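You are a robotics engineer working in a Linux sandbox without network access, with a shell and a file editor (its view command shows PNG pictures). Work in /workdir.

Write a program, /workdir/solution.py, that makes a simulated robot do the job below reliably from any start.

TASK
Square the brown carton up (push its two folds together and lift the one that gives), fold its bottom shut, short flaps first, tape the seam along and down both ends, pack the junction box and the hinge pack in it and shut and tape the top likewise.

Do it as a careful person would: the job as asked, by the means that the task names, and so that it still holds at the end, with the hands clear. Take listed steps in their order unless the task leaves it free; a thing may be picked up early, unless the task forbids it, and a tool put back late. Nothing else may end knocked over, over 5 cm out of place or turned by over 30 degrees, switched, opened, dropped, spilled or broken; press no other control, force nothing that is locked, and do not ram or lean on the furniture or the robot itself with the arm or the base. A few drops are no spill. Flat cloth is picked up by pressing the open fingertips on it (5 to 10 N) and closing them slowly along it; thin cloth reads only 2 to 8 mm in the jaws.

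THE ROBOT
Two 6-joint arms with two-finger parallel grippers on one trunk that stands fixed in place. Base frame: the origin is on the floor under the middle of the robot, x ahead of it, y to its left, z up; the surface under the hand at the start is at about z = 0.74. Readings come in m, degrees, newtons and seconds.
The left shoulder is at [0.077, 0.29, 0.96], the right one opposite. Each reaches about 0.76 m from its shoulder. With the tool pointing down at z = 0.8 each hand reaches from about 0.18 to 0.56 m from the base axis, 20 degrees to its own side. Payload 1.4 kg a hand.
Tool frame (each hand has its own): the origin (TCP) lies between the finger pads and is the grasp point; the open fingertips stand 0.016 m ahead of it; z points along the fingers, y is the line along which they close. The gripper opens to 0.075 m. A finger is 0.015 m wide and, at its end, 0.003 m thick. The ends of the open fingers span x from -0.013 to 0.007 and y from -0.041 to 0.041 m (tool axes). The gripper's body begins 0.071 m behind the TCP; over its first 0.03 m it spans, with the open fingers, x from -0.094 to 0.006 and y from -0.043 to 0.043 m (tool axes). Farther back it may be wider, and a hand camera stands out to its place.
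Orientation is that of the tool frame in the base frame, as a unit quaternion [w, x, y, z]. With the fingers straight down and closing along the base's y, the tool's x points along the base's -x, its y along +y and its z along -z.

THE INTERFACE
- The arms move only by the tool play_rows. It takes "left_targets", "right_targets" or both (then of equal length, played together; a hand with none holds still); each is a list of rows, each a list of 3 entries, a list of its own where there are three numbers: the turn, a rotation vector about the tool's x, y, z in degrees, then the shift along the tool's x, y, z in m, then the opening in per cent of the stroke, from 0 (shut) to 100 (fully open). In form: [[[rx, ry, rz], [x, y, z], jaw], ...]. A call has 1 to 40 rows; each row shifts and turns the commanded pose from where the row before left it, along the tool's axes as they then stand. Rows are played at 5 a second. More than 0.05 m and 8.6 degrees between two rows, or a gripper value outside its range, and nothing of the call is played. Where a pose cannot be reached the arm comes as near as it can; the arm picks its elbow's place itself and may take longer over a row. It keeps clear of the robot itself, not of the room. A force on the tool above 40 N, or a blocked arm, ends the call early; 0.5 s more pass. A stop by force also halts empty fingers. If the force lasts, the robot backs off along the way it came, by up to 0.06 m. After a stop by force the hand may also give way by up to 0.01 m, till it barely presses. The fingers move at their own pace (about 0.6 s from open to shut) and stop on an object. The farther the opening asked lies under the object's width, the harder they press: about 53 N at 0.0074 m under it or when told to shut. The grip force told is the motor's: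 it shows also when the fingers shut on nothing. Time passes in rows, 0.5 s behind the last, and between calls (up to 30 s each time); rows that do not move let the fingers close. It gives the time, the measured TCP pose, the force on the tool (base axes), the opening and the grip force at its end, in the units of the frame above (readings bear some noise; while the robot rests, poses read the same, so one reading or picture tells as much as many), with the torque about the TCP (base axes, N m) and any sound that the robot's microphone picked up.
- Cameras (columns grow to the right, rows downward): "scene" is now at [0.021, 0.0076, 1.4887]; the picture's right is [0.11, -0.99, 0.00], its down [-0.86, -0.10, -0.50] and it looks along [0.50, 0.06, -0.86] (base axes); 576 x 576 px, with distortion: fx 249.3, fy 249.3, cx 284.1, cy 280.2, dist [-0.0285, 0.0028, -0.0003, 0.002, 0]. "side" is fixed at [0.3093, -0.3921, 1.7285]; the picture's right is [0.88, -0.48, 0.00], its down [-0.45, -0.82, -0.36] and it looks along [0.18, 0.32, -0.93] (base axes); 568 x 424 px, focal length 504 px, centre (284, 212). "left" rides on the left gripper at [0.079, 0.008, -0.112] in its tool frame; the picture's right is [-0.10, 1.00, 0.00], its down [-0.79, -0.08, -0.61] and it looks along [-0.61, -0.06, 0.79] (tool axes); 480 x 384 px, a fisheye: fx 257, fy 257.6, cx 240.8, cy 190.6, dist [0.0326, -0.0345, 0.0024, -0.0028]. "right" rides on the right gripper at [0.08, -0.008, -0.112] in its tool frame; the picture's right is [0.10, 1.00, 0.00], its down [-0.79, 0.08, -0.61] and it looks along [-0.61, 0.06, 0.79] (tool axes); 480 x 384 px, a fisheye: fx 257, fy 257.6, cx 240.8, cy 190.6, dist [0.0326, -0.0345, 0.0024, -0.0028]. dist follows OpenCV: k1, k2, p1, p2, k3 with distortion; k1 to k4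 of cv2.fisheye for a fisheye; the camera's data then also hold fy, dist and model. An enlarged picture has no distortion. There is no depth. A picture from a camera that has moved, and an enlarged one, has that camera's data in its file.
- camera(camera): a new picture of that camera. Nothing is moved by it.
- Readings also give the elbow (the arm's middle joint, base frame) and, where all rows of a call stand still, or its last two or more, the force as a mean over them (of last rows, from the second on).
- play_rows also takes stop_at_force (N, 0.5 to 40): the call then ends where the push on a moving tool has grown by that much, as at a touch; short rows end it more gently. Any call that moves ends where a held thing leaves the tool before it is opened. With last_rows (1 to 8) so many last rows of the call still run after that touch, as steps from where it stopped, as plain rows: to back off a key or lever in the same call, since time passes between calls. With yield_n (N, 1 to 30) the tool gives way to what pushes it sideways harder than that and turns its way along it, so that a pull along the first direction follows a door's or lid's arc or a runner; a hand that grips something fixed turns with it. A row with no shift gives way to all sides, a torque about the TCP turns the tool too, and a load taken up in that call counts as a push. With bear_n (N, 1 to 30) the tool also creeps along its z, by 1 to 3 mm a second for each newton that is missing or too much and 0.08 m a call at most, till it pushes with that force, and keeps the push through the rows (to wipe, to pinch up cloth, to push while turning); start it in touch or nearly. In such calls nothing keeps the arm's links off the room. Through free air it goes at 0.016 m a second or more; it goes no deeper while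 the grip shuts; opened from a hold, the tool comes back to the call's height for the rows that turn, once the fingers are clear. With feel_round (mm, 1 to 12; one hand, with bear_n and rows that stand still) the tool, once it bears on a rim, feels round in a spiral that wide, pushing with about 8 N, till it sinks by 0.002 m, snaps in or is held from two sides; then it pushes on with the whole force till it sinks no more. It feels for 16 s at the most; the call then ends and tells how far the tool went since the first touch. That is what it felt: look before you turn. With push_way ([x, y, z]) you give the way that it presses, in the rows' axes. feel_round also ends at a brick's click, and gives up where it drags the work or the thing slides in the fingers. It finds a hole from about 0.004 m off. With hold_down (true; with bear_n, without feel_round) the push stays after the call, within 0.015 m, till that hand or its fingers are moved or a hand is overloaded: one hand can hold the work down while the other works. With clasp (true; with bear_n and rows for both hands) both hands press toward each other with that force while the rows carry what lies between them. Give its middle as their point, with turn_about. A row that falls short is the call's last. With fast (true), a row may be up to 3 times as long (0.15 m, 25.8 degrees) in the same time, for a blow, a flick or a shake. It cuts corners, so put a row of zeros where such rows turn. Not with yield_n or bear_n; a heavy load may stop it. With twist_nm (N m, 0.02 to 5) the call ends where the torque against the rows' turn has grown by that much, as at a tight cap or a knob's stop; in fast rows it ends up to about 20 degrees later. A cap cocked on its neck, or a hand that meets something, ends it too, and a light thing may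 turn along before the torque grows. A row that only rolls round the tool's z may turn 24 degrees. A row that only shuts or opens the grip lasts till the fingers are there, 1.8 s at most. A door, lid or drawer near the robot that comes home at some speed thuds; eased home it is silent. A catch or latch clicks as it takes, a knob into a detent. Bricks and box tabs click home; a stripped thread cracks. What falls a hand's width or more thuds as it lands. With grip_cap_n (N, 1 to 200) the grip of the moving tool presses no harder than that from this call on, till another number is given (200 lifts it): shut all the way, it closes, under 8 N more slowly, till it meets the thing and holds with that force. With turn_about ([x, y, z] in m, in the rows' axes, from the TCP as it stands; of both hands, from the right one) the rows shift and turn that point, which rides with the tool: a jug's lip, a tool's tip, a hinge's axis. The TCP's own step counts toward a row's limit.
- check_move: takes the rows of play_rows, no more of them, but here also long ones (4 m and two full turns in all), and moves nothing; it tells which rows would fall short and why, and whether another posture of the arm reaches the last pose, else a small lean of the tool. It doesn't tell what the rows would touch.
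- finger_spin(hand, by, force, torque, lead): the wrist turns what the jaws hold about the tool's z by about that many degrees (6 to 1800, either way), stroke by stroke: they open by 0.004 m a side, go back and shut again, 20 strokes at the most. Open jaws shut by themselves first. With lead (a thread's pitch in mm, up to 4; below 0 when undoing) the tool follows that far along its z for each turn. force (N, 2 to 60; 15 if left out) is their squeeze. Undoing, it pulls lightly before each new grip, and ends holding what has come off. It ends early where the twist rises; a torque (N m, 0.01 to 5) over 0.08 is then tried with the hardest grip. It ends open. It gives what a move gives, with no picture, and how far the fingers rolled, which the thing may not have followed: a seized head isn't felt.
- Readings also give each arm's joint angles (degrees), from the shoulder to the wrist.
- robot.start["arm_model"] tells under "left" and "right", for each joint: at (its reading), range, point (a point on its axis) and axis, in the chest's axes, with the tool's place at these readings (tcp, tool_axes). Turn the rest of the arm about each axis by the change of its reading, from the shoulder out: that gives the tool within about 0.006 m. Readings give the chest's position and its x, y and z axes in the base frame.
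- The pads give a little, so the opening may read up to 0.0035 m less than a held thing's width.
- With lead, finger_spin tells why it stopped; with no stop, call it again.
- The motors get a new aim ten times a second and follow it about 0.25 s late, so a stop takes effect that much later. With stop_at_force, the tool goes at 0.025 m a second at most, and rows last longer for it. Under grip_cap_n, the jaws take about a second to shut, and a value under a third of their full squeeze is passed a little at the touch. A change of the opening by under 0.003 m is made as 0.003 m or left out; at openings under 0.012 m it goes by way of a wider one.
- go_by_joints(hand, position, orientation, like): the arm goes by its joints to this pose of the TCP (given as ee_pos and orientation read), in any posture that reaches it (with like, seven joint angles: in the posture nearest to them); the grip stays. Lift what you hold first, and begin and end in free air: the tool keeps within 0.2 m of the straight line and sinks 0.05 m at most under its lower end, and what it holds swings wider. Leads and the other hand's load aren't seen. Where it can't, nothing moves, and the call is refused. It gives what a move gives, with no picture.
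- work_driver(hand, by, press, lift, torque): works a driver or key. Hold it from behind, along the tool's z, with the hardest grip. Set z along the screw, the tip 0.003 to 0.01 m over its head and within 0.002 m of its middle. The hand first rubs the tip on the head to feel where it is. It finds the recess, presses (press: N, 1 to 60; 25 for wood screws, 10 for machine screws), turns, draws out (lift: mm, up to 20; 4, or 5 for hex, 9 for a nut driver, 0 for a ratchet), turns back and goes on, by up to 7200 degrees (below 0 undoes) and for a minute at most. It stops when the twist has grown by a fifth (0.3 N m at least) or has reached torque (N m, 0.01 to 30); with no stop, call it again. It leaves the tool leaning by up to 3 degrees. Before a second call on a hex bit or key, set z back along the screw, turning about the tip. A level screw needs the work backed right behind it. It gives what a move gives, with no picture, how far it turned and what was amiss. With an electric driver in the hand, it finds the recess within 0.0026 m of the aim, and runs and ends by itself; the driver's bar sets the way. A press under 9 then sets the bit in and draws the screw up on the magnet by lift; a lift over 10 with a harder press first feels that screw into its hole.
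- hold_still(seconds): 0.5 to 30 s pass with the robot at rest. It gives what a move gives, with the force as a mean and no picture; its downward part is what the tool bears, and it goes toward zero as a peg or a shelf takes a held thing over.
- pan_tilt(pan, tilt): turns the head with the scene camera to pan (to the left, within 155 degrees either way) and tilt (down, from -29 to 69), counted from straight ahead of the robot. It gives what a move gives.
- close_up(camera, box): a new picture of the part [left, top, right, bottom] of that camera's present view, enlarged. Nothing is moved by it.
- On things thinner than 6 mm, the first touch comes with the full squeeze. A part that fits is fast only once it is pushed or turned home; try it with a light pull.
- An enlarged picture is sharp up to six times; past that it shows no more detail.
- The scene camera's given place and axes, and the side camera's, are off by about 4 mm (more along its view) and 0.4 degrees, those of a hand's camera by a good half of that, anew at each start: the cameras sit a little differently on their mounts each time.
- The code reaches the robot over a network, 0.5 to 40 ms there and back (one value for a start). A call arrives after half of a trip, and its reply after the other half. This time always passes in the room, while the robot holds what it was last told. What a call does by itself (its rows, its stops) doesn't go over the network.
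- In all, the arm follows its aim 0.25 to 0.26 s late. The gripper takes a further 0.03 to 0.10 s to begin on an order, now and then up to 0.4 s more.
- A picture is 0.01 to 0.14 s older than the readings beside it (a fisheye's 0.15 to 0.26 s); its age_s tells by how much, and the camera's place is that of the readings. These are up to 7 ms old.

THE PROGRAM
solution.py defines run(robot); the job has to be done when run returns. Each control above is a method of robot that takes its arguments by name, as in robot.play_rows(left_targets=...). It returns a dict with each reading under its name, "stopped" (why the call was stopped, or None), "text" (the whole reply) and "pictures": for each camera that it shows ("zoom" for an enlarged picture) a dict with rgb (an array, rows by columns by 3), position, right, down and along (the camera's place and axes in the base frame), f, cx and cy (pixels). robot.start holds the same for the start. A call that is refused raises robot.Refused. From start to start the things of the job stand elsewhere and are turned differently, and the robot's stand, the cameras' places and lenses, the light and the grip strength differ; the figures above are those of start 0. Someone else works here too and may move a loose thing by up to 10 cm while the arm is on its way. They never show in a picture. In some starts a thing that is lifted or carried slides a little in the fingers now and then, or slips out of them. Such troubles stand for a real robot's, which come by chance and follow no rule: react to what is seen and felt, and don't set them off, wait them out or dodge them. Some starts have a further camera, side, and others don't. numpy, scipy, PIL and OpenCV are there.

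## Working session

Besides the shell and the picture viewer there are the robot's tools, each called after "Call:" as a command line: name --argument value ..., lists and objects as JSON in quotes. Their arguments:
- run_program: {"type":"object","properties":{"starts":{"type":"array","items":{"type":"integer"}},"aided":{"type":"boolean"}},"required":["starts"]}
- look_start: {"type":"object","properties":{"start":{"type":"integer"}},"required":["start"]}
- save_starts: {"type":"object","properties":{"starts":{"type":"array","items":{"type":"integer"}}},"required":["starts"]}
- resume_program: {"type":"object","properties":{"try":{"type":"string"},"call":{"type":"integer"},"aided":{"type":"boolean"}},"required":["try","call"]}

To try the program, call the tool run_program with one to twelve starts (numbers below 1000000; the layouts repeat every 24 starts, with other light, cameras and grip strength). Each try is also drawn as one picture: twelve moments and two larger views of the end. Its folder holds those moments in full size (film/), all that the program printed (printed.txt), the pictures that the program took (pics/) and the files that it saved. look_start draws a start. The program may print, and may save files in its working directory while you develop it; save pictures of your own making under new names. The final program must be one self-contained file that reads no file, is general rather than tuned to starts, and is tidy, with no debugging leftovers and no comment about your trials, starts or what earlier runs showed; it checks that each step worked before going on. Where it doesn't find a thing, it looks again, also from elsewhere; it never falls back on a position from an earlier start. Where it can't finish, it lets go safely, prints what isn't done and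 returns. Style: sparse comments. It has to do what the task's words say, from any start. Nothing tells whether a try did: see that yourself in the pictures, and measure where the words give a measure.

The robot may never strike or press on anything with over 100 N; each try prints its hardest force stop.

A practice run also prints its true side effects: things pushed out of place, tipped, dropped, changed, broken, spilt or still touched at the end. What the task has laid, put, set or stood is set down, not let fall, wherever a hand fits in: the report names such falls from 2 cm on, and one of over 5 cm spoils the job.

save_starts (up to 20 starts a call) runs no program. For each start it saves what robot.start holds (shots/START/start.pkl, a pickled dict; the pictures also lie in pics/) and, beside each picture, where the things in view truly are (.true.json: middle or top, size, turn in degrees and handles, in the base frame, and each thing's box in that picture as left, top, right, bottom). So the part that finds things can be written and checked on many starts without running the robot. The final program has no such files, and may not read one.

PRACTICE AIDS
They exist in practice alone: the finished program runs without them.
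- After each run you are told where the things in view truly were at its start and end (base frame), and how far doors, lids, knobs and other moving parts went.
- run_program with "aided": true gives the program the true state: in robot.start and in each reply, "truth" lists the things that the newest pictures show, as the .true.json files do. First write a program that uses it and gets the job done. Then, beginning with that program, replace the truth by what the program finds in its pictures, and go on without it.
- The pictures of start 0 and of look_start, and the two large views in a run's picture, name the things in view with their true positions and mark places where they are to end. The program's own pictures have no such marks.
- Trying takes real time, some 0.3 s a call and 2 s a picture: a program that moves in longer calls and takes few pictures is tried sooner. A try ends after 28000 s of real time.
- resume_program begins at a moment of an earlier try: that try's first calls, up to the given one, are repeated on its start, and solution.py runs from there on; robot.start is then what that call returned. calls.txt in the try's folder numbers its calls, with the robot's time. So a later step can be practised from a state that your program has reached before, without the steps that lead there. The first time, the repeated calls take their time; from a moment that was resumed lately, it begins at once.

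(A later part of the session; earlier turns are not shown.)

```bash
cd /workdir; wc -l src/*.py; cat src/bot.py src/job.py src/move.py
```

```text
   132 src/bot.py
    30 src/box.py
   251 src/dev.py
   241 src/eye.py
   147 src/goods.py
   222 src/job.py
   149 src/kin.py
    78 src/move.py
   105 src/plan.py
   187 src/shut.py
   167 src/square.py
   203 src/tape.py
   164 src/turn.py
    31 src/work.py
  2107 total


SIDES = ("left", "right")


def friction(q):
    weight = 0.92 * np.sin(q[1]) + 0.58 * np.cos(q[1] + q[2] - FORE_BEND) + 0.15 * np.cos(q[1:4].sum())
    return np.radians([0.28, 0.21 + abs(weight), 0.85, 1.0, 0.8, 0.8])


class Halt(Exception):
    """The job cannot go on."""


class Stopped(Halt):
    """A move was cut short."""


def nearest(side, T):
    """T, or where a joint's limit forbids it, the fingertips in their place and the hand turned as little as may be."""
    q, margin = ik(side, T)
    if margin > 0.5:
        return T
    miss = lambda P: np.r_[at(P - T, TIP), 0.03 * logm(P[:3, :3] @ T[:3, :3].T)]
    bounds = LOW + SLIP[side] + 0.01, HIGH + SLIP[side] - 0.01
    fit = least_squares(lambda q: miss(fk(side, q)), np.clip(q, *bounds), bounds=bounds); margin < -5 and print(f"!{side[0]}{margin:.0f}", end=" ")
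    if np.linalg.norm(fit.fun) > 0.015:
        raise Stopped("out of reach")
    return fk(side, fit.x)


class Bot:
    def __init__(self, robot):
        self.robot = robot
        self.last = robot.start
        self.errors = {s: np.zeros(18) for s in SIDES}
        self.cmd = {s: self.hand(s) for s in SIDES}
        self.sent = {s: self.read(s) for s in SIDES}
        self.drag = {s: np.zeros(6) for s in SIDES}
        self.jaw = {s: 100.0 for s in SIDES}
        self.load = {s: (0.0, TIP) for s in SIDES}
        self.cargo = {s: np.zeros((0, 3)) for s in SIDES}
        self.rips = 0

    def read(self, side):
        w, x, y, z = self.last[side + "_orientation"]
        return pose(self.last[side + "_ee_pos"], Rotation.from_quat([x, y, z, w]).as_matrix())

    def hand(self, side):
        return truer(side, ik(side, self.read(side))[0], self.errors[side])

    def opening(self, side):
        return self.last[side + "_opening"]

    def force(self, side):
        return vec(*self.last.get(side + "_mean force", self.last[side + "_force"]))

    def line(self, side, *goals, speed=0.12, spin=35, start=None):
        path, A = [], self.cmd[side] if start is None else start
        for B in goals:
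            n = int(np.ceil(max(np.linalg.norm(B[:3, 3] - A[:3, 3]) / (0.2 * speed),
                                np.degrees(np.linalg.norm(logm(A[:3, :3].T @ B[:3, :3]))) / (0.2 * spin), 1)))
            path += [blend(A, B, (i + 1) / n) for i in range(n)]
            A = B
        return path

    def swing(self, side, B, start=None):
        A = self.cmd[side] if start is None else start
        ends = ik(side, A)[0], ik(side, B)[0]
        path = np.array([fk(side, q) for q in np.linspace(*ends, 9)])
        steps = np.diff(path, axis=0)
        n = int(8 * max(np.linalg.norm(steps[:, :3, 3], axis=1).max() / 0.04, np.linalg.norm(steps[:, :3, :3], axis=(1, 2)).max() / 0.18))
        return [fk(side, q) for q in np.linspace(*ends, n + 2)[1:-1]] + [B]

    def play(self, left=None, right=None, jaws=None, rest=0, **options):
        """Follows the paths, leading each joint by its friction."""
        paths = {s: [nearest(s, T) for T in p] for s, p in zip(SIDES, (left, right)) if p is not None}
        for s, value in (jaws or {}).items():
            self.jaw[s] = float(value)
            paths.setdefault(s, [self.cmd[s]])
        state = {s: (self.cmd[s], self.sent[s], self.drag[s]) for s in paths}
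        rows = []
        for i in range(max(map(len, paths.values())) + rest):
            new, parts = {}, 1
            for s, (aim, sent, drag) in state.items():
                T = paths[s][min(i, len(paths[s]) - 1)]
                q = joints(s, T, self.errors[s])
                drag = np.clip(drag + (q - joints(s, aim, self.errors[s])) / 0.003, -1, 1)
                sag = levers(s, q, self.load[s][1])[:, 2] * self.load[s][0] / STIFF
                new[s] = T, fk(s, np.clip(q + sag + friction(q) * drag, LOW + 0.01, HIGH - 0.01)), drag
                D = inv(sent) @ new[s][1]
                parts = max(parts, int(np.linalg.norm(D[:3, 3]) / 0.049) + 1, int(np.linalg.norm(logm(D[:3, :3])) / 0.148) + 1)
            rows += [{s: (blend(state[s][0], new[s][0], k / parts), blend(state[s][1], new[s][1], k / parts), new[s][2]) for s in paths}
                     for k in range(1, parts + 1)]
            state = new
        for first in range(0, len(rows), 40):
            chunk, args = rows[first:first + 40], {}
            for s in paths:
                sent = [self.sent[s]] + [row[s][1] for row in chunk]
                steps = [inv(P) @ Q for P, Q in zip(sent, sent[1:])]
                args[s + "_targets"] = [[np.degrees(logm(D[:3, :3])).tolist(), D[:3, 3].tolist(), self.jaw[s]] for D in steps]
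            self.last = self.robot.play_rows(**args, **options)
            why = self.last["stopped"] or next((v for k, v in self.last.items() if "out of reach" in k), "")
            self.rips += len(re.findall(r"\brip", self.last["text"]))
            for s in paths:
                self.cmd[s], self.sent[s], self.drag[s] = chunk[-1][s]
            self.after()
            if why:
                print("!! stopped", why[:90])
                for s in SIDES:
                    self.reaim(s)
                raise Stopped(why)

    def reaim(self, side):
        """A stop leaves the arm's aim unknown; this makes it the measured pose."""
        self.cmd[side], self.sent[side], self.drag[side] = self.hand(side), self.read(side), np.zeros(6)
        position, orientation, like = (list(map(float, self.last[side + key])) for key in ("_ee_pos", "_orientation", "_joint angles"))
        with suppress(self.robot.Refused):
            self.last = self.robot.go_by_joints(hand=side, position=position, orientation=orientation, like=like); self.after()

    def after(self):
        pass

    def go(self, side, *goals, jaw=None, speed=0.12, spin=35, **options):
        self.play(**{side: self.line(side, *goals, speed=speed, spin=spin)}, jaws=None if jaw is None else {side: jaw}, **options)

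    def grip(self, side, jaw, **options):
        self.play(jaws={side: jaw}, rest=2, **options)

    def settle(self, rounds=2, **goals):
        for _ in range(rounds):
            self.play(**{s: self.line(s, shifted(self.cmd[s], at(T, TIP) - at(self.hand(s), TIP))) for s, T in goals.items()}, rest=1)


SIGN = {"left": 1, "right": -1}
PARK = {"left": pose((0.2, 0.47, 1.0), down(50, 10)), "right": pose((0.12, -0.5, 1.0), down(-70, 10))}
SURVEY = ((0.44, 0.12, -0.28, 0.92, 0, 15, 0), (0.33, 0.12, -0.22, 0.97, -20, 30, -20), (0.36, 0.3, -0.48, 0.9, -50, 20, -50),
          (0.48, 0.28, -0.44, 0.88, -85, 5, -85), (0.5, 0.24, -0.2, 0.95, -60, 45, -10), (0.44, 0.2, -0.08, 0.9, -95, 35, -80),
          (0.5, 0.14, -0.12, 0.88, -25, 40, -30), (0.42, -0.04, -0.34, 0.9, -10, 45, -75), (0.42, 0.07, -0.33, 0.9, 55, 20, -20),
          (0.46, 0.26, -0.42, 0.85, -85, 52, -5))
GOODS = {"hinge pack": vec(0.085, 0.05, 0.034) / 2, "junction box": vec(0.102, 0.054, 0.042) / 2}
WHOLE = vec(0.52, -0.1, 0.74), 1.2
GUN_HEIGHT = 0.029
GUN_RED = [np.r_[CUBE * (0.0625, 0.012, 0.01), CUBE * (0.0625, 0.007, 0.015)] + X * 0.002,
           np.column_stack([*arc(0.036, np.arange(0, 360, 15)), np.zeros(24)]) + (0.126, 0.027, 0.025)]


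def planar(x, z):
    return pose((x[0], x[1], z), rot(Z, x[2]))


def corners(solids):
    return [at(P, CUBE * half) for P, half in solids]


class Job:
    def __init__(self, bot):
        self.bot, self.robot = bot, bot.robot
        self.z, self.things = 0.74, {}

    def move(self, jaws=None, rest=0, **goals):
        self.bot.play(**{s: self.bot.swing(s, T) for s, T in goals.items()}, jaws=jaws, rest=rest)

    def zoom(self, point, size):
        u, v = project(self.scene, point)
        half = size / 2 * self.scene["f"] / ((point - self.scene["position"]) @ self.scene["along"])
        box = np.clip([u - half, v - half, u + half, v + half], 0, self.pixels).round().astype(int).tolist()
        cam = self.robot.close_up(camera="scene", box=box)["pictures"]["zoom"]
        return placed({k: cam[k] for k in ("rgb", "f", "cx", "cy")}, view(self.scene))

    def look(self, point, size):
        """An enlarged picture with masks of what stands on the bench in it."""
        cam = self.zoom(point, size)
        clear = 1 - cover(cam, corners([self.leaflet]))
        bench = cover(cam, [at(self.bench, (CUBE + (1, -1, 0)) * (0.3, 0.57, 0) + (0.005, -0.005, 0))])
        bench &= 1 - cover(cam, [part for s in SIDES for part in limbs(s, self.bot.hand(s), self.bot.opening(s))])
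        stuff = kinds(cam["rgb"], self.wood)
        self.latest = dict(cam, shade=shade(cam["rgb"]), bench=bench, pale=stuff["grey"] + stuff["blue"], **{k: mask * clear for k, mask in stuff.items()})
        return self.latest

    def glance(self, side):
        mount, wood = self.eyes[side]
        cam = placed(dict(self.robot.camera(camera=side)["pictures"][side].items()), self.bot.hand(side) @ mount)
        return dict(cam, **kinds(cam["rgb"], wood))

    def chart(self, top):
        """Finds the bench's near left corner and the leaflet in the top view; gives where the bench is bare."""
        self.wood = commonest(tint(top[200:480, 300:900]))
        stuff = kinds(top, self.wood)
        front = front_edge(top, stuff, vec(0.55, -0.15, self.z))
        x, y, _ = np.moveaxis(at(inv(front), grid(self.z)), -1, 0)
        wooden = np.histogram(y, np.arange(0, 1, 0.005), weights=(1 - stuff["grey"] - stuff["blue"]) * (abs(x - 0.25) < 0.25))[0]
        end = 0.005 * np.argmax(wooden < 0.35 * wooden.max())
        self.bench, y = front @ pose(Y * end), y - end
        paper = cv2.morphologyEx(np.uint8(stuff["grey"] * (x > 0.2) * (x < 0.62) * (y < -0.02) * (y > -1.1)), cv2.MORPH_OPEN, np.ones((5, 5)))
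        outline = max(cv2.findContours(paper, cv2.RETR_EXTERNAL, cv2.CHAIN_APPROX_SIMPLE)[0], key=cv2.contourArea)
        ring = [grid(self.z)[i, j] for (j, i), in cv2.approxPolyDP(cv2.convexHull(outline), 6, True)]
        a, b = max(zip(ring, np.roll(ring, -1, 0)), key=lambda edge: edge[1][1] - edge[0][1])
        self.foot = pose((a + b) / 2, rot(Z, heading(b - a) - 90))
        self.leaflet = self.foot @ pose(R=rot(Y, 27)) @ pose((0.008, 0, 0.148)), vec(0.012, np.linalg.norm(b - a) / 2 + 0.005, 0.155)
        return (stuff["wood"] > 0) & (x > 0) & (y < 0)

    def survey(self):
        bot = self.bot
        self.move(**PARK)
        self.robot.pan_tilt(pan=-10, tilt=58)
        self.scene = dict(self.robot.camera(camera="scene")["pictures"]["scene"].items())
        self.pixels = len(self.scene["rgb"])
        cams = [self.scene] + [self.zoom(vec(0.52, y, self.z), 0.55) for y in (0.2, -0.48, -0.14)]
        top = mosaic(cams, self.z)
        bare = cv2.medianBlur(np.uint8(self.chart(top)), 9) > 0
        shots, slips = [], {s: [] for s in SIDES}
        for x, *ys, z, yaw, lean, toward in SURVEY:
            goals = {s: pose((x, y, z), down(SIGN[s] * yaw, lean, SIGN[s] * toward)) for s, y in zip(SIDES, ys)}
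            near = max(0.05 - clearance(s, T, [self.leaflet], 0.075, bot.cargo[s]) for s, T in goals.items())
            self.move(rest=1, **{s: shifted(T, -X * max(near, 0) * 1.3) for s, T in goals.items()})
            for s in SIDES:
                cam = dict(self.robot.camera(camera=s)["pictures"][s].items())
                q, mount = ik(s, bot.read(s))[0], inv(bot.read(s)) @ view(cam)
                guess = placed(cam, fk(s, q + np.mean(slips[s] or [0], 0)) @ mount)
                found = locate(guess, top, self.z, bare, (30 if slips[s] else 80, 8, 3))
                if found:
                    shots.append((s, q, mount, cam, *found[1:]))
                    slips[s].append(ik(s, view(found[0]) @ inv(mount))[0] - q)
        if min(map(len, slips.values())) < 3:
            raise Halt("the hand cameras do not make out the bench")
        doubt = [max(1, np.linalg.norm(logm(fk(s, np.mean(slips[s], 0))[:3, :3] @ FLANGE.T)) / 0.055) for s in SIDES]
        self.scene, self.z, bot.errors = calibrate(self.scene, self.z, shots, doubt)
        self.chart(mosaic([placed(cam, view(self.scene)) for cam in cams], self.z))
        self.scene.pop("rgb")
        SLIP.update({s: arm[:6] for s, arm in bot.errors.items()})
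        print("calib", [len(s[4]) for s in shots], np.round(doubt, 1), "z", round(self.z, 4), [np.degrees(a[:6]).round(1) for a in bot.errors.values()]); self.shots = shots if hasattr(bot, "fake") else None
        bot.cmd = {s: bot.hand(s) for s in SIDES}
        self.eyes = {s: (nudged(mount, bot.errors[s][18:]), np.median(tint(cam["rgb"])[tuple(np.int32(pixels).T[::-1])], 0))
                     for s, _, mount, cam, _, pixels in shots[::-1]}
        self.move(**PARK)
        cam = self.look(*WHOLE)
        self.G = self.find_gun(cam)[1]
        self.carton = self.find_flat(self.look(self.find_flat(cam)[:3, 3] - Z * 0.07, 0.5)), 2, np.zeros(8)
        for name in GOODS:
            self.things[name] = self.find_good(cam, name)[1:]
            self.good(name)
        self.gun_place = self.gun()

    def find_flat(self, cam):
        shapes = corners((pose(Z * (SHORT / 2 + BOARD)) @ P, half) for P, half in boards(2, np.zeros(8)))
        weight = cam["card"] - cam["wood"]
        _, x = seek(cam, lambda x: covered(cam, at(planar(x, self.z), shapes), weight), cam["card"], Z * self.z, 0.25, range(-180, 0, 15))
        slots = np.array([(-0.03, v, 0.011) for v in np.r_[0.055:0.11:0.005, -0.11:-0.055:0.005]])
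        light = lambda x: np.min([sample(cam, at(planar(x, self.z), slots + X * u)[None])[0].mean() for u in np.arange(-0.004, 0.0041, 0.001)])
        return planar(min(x, x + (0, 0, 180), key=light), self.z + SHORT / 2 + BOARD)

    def find_good(self, cam, name):
        """The junction box is a mirror: only its top differs from the bench."""
        others = cover(cam, corners((P, half + 0.002) for n, (P, half) in self.things.items() if n != name))
        K, angle, flaps = self.carton
        screened = cover(cam, [board for board in at(K, corners(boards(angle, flaps))) if board[:, 2].max() > self.z + 0.08])
        pale, found = (cam["grey"] + cam["blue"]) * cam["bench"] * (1 - others), []
        blue, printed = cam["blue"] * (cam["shade"][..., :2].sum(-1) < -0.09), name == "hinge pack"
        weight = pale - cam["wood"] + cam["card"] * (1.3 * screened - 1) + blue * (1 if printed else -1)
        for half in (GOODS[name], GOODS[name][[0, 2, 1]]):
            def score(x):
                box = at(planar(x, self.z + half[2]), CUBE * half)
                return cv2.mean(weight, cover(cam, [box if printed else box[1::2]]))[0] + contrast(cam, box[[1, 3, 7, 5, 1]])
            value, x = seek(cam, score, pale * (1 - screened) * (blue if printed else 1), Z * (self.z + 1.6 * half[2]), 0.07, range(0, 180, 15), 3)
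            found.append((value, planar(x, self.z + half[2]), half))
        return max(found, key=lambda one: one[0])

    def find_gun(self, cam):
        """The gun, lying on either side, by its red handle and hub."""
        weight, found = cam["red"] - cam["wood"] - cam["tape"] - cam["card"], []
        for up, z, middle in ((1, self.z + GUN_HEIGHT, 0.07), (-1, self.z + GUN_HEIGHT - 0.006, 0.01)):
            score = lambda x: covered(cam, [at(planar(x, z), s * (1, up, 1)) for s in GUN_RED], weight)
            value, x = seek(cam, score, cam["red"], vec(middle, 0.012 * up, z + 0.016), 0.2, range(-180, 180, 15))
            found.append((value / max(cam["red"].sum(), 500), planar(x, z) @ np.diag((1, up, up, 1))))
        return max(found, key=lambda one: one[0])

    def find_carton(self, cam, K, angle, flaps):
        weight, posture = cam["card"] - cam["wood"], pose(Z * K[2, 3], K[:3, :3])
        shapes = at(posture, corners(boards(angle, flaps)))
        score = lambda x, shapes: covered(cam, at(planar(x, 0), shapes), weight) / cam["f"] ** 2
        _, x = seek(cam, lambda x: score(x, shapes), cam["card"], shapes.mean((0, 1)), 0.22, range(-36, 37, 12))
        x = climb(lambda x: score(x, at(posture, corners(boards(x[3], flaps)))), np.r_[x, angle], vec(0.004, 0.004, 2, 4))[1]
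        mask = cover(cam, at(planar(x, 0) @ posture, corners(boards(x[3], flaps))))
        seen = (cam["card"] * mask).sum()
        return (seen - (cam["wood"] * mask).sum()) / max((cam["card"] * (cam["bench"] | mask)).sum(), 0.4 * mask.sum(), 1), planar(x, 0) @ posture, x[3], flaps

    def search(self, name, find, point, size, enough):
        """Looks where the thing was, and failing that over the whole bench with the arms drawn aside."""
        found = find(self.look(point, size))
        if found[0] < enough:
            print("!! again", name, found[0])
            self.stand_back()
            found = max((find(self.look(p, size)) for p in (find(self.look(*WHOLE))[1][:3, 3], point)), key=lambda one: one[0])
        if np.linalg.norm(found[1][:2, 3] - point[:2]) > size / 4:
            print("!! moved", name); found = find(self.look(found[1][:3, 3], size))
        if found[0] < enough * 0.8:
            raise Halt(f"the {name} is not to be seen")
        if found[0] < enough * 1.1: print(f"<{name} {found[0]:.2f}>", end=" ")
        return found[1:]

    def good(self, name):
        self.things[name] = self.search(name, lambda cam: self.find_good(cam, name), self.things[name][0][:3, 3], 0.32, 1.35)
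        return self.things[name]

    def gun(self):
        self.G, = self.search("tape gun", self.find_gun, at(self.G, X * 0.06), 0.45, 0.62)
        return self.G

    def see(self, *beliefs):
        """The carton's pose, the angle of its walls and those of its flaps, in whichever believed posture fits best."""
        beliefs = beliefs or [self.carton]
        find = lambda cam: max((self.find_carton(cam, *belief) for belief in beliefs), key=lambda found: found[0])
        K, angle, flaps = self.search("carton", find, beliefs[0][0][:3, 3], 0.46, 0.85)
        if K[1, 0] > 0 and K[2, 1] > 0.7:
            K, flaps = K @ pose((0, 0, arc(SHORT, angle)[1] - SHORT), rot(Y, 180)), flaps[[2, 3, 0, 1, 6, 7, 4, 5]]
        self.carton = K, angle, flaps
        return self.carton

    def find_flaps(self, cam, K, angle, flaps):
        """The upper flaps' angles by the edges between the boards; near the believed ones unless the picture is plainly against that."""
        (below, beside), found, weight = edges(cam), flaps.copy(), (cam["card"] - cam["wood"]) / 10
        for i in (4, 6, 5, 7) * 2:
            if i % 2 and max(found[[4, 6]]) > 24:
                found[i] = 90
                continue
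            sheets = [(K @ P, half + X * BOARD) for P, half in boards(angle, bent(found, {i: 0}))]
            P, half = sheets.pop(4 + i)
            layers = np.array([0 * weight] + [nearness(cam, *sheet) for sheet in sheets])
            front, others = layers.max(0), np.uint8(layers.argmax(0))

            def score(a):
                faces = np.where(nearness(cam, P @ pose(-Y * FLAP / 2, rot(X, a)) @ pose(Y * FLAP / 2), half) > front, np.uint8(99), others)
                borders = below[1:][faces[1:] != faces[:-1]].sum() + beside[:, 1:][faces[:, 1:] != faces[:, :-1]].sum()
                return borders + weight[faces > 0].sum() + 40 / (1 + ((a - flaps[i]) / 15) ** 2)
            found[i] = max(range(0, 106, 3) if i % 2 else [*(range(30, 52, 3) if i == 6 and found[4] > 80 else range(-27, 64, 3)), 90], key=score)
        return found

    def see_flaps(self):
        for _ in range(2):
            K, angle, flaps = self.see()
            if min(flaps[4:]) > 85 and self.taped(-0.01, 0.01) > 0.8:
                break
            self.carton = K, angle, self.find_flaps(self.latest, K, angle, flaps); print("flaps", self.carton[2][4:])
            if abs(self.carton[2] - flaps)[::2].max() < 8:
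                break

    def taped(self, start, end):
        """The share of this stretch of the seam that is redder than the card beside it."""
        K, cam = self.carton[0], self.latest
        strips = np.array([[(u, HEIGHT, v) for u in np.linspace(start, end, 40)] for v in (-0.008, 0.008, -0.048, 0.048)])
        red = sample(cam, at(K, strips), cam["shade"])[0][..., 0]
        share = np.mean(red[:2] > np.median(red[2:]) + 0.05); print("taped", round(share, 2))
        return share


ORIGIN = np.zeros(3)
REST = {s: pose((0.36, k * 0.27 - 0.05, 1.03), down(-k * 15, 35)) for s, k in SIGN.items()}
GUN_PARTS = (ORIGIN, (0.064, 0.013, 0.016)), ((0.126, 0.027, 0), (0.055, 0.055, 0.029)), ((0.21, -0.022, 0), (0.038, 0.025, 0.029))
TRUNK = pose(Z * 0.7), vec(0.155, 0.33, 0.22)


def tries(count, trouble):
    """Counts the tries at a step and halts the job when they are used up."""
    yield from range(count)
    raise Halt(trouble)


class Mover(Job):
    """Moves the hands clear of what is known to stand on the bench."""

    def fixtures(self):
        return [self.leaflet] + [(self.G @ pose(p), vec(*half)) for p, half in GUN_PARTS]

    def around(self, *carton, but=None):
        solids = [(pose((0.5, 0, self.z - 0.1)), vec(1, 1, 0.1)), TRUNK, *self.fixtures()[:1 if but == "gun" else None]]
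        solids += [solid for name, solid in self.things.items() if name != but]
        if carton:
            K, angle, flaps = carton
            solids += [(K @ P, half) for n, (P, half) in enumerate(boards(angle, flaps)) if n - 4 != but]
        return solids

    def route(self, side, B, solids, jaw):
        """Of a few ways to B, the one least likely to touch anything or to run a joint into its limit."""
        bot = self.bot
        A, openings = bot.cmd[side], (bot.opening(side), max(jaw * 0.00075, bot.opening(side) * bool(len(bot.cargo[side]))))
        best = np.inf, None
        clear = lambda T, up, back: shifted(T @ pose(-Z * back), Z * up)
        ways = [[]] + [[clear(T, up, back) for T in ends] for up, back in ((0, 0.05), (0.06, 0), (0.06, 0.05), (0.13, 0), (0.1, 0.09)) for ends in ((A,), (B,), (A, B))]
        ways += [[*way[:1], REST[side], *way[1:]] for way in ways[::3]]
        for way in ways:
            path = [A]
            for T in way + [B]:
                path += bot.swing(side, T, path[-1])
            risk = 0.03 * len(path)
            if risk < best[0]:
                fine = np.linspace(path[:-1], path[1:], 3, endpoint=False).reshape(-1, 4, 4)
                gap = np.min([clearance(side, fine, solids, opening, bot.cargo[side]) for opening in openings], 0)
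                risk += np.exp(-gap / 0.008).sum() + 0.1 * np.maximum(4 - ik(side, np.array(path))[1], 0).sum()
                best = min(best, (risk, path[1:], gap.min()), key=lambda found: found[0])
        if best[0] > 4 or best[2] < 0: print("!! route", side, round(best[0], 1), round(best[2] * 1000))
        return best[1]

    def travel(self, solids, jaws=None, **goals):
        self.bot.play(**{s: self.route(s, T, solids, (jaws or {}).get(s, self.bot.jaw[s])) for s, T in goals.items()}, jaws=jaws, rest=1)

    def stand_back(self):
        self.travel(self.around(*self.carton), **PARK)

    def rest(self):
        self.travel(self.around(*self.carton), **REST)

    def recover(self):
        """Lets go of the card and draws both hands back."""
        bot = self.bot
        for s in SIDES:
            with suppress(Stopped):
                bot.load[s], bot.cargo[s] = (0.0, TIP), np.zeros((0, 3))
                bot.go(s, bot.hand(s))
                if not bot.jaw[s] and bot.opening(s) > 0.001:
                    bot.grip(s, min(100, bot.opening(s) / 0.00075 + 25))
                bot.go(s, shifted(bot.hand(s) @ pose(-Z * 0.025), Z * 0.035), speed=0.06)
        with suppress(Stopped):
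            self.rest()

    @contextmanager
    def guarded(self):
        try:
            yield
        except Stopped as why:
            print("!! recover", str(why)[:30])
            self.recover()
```

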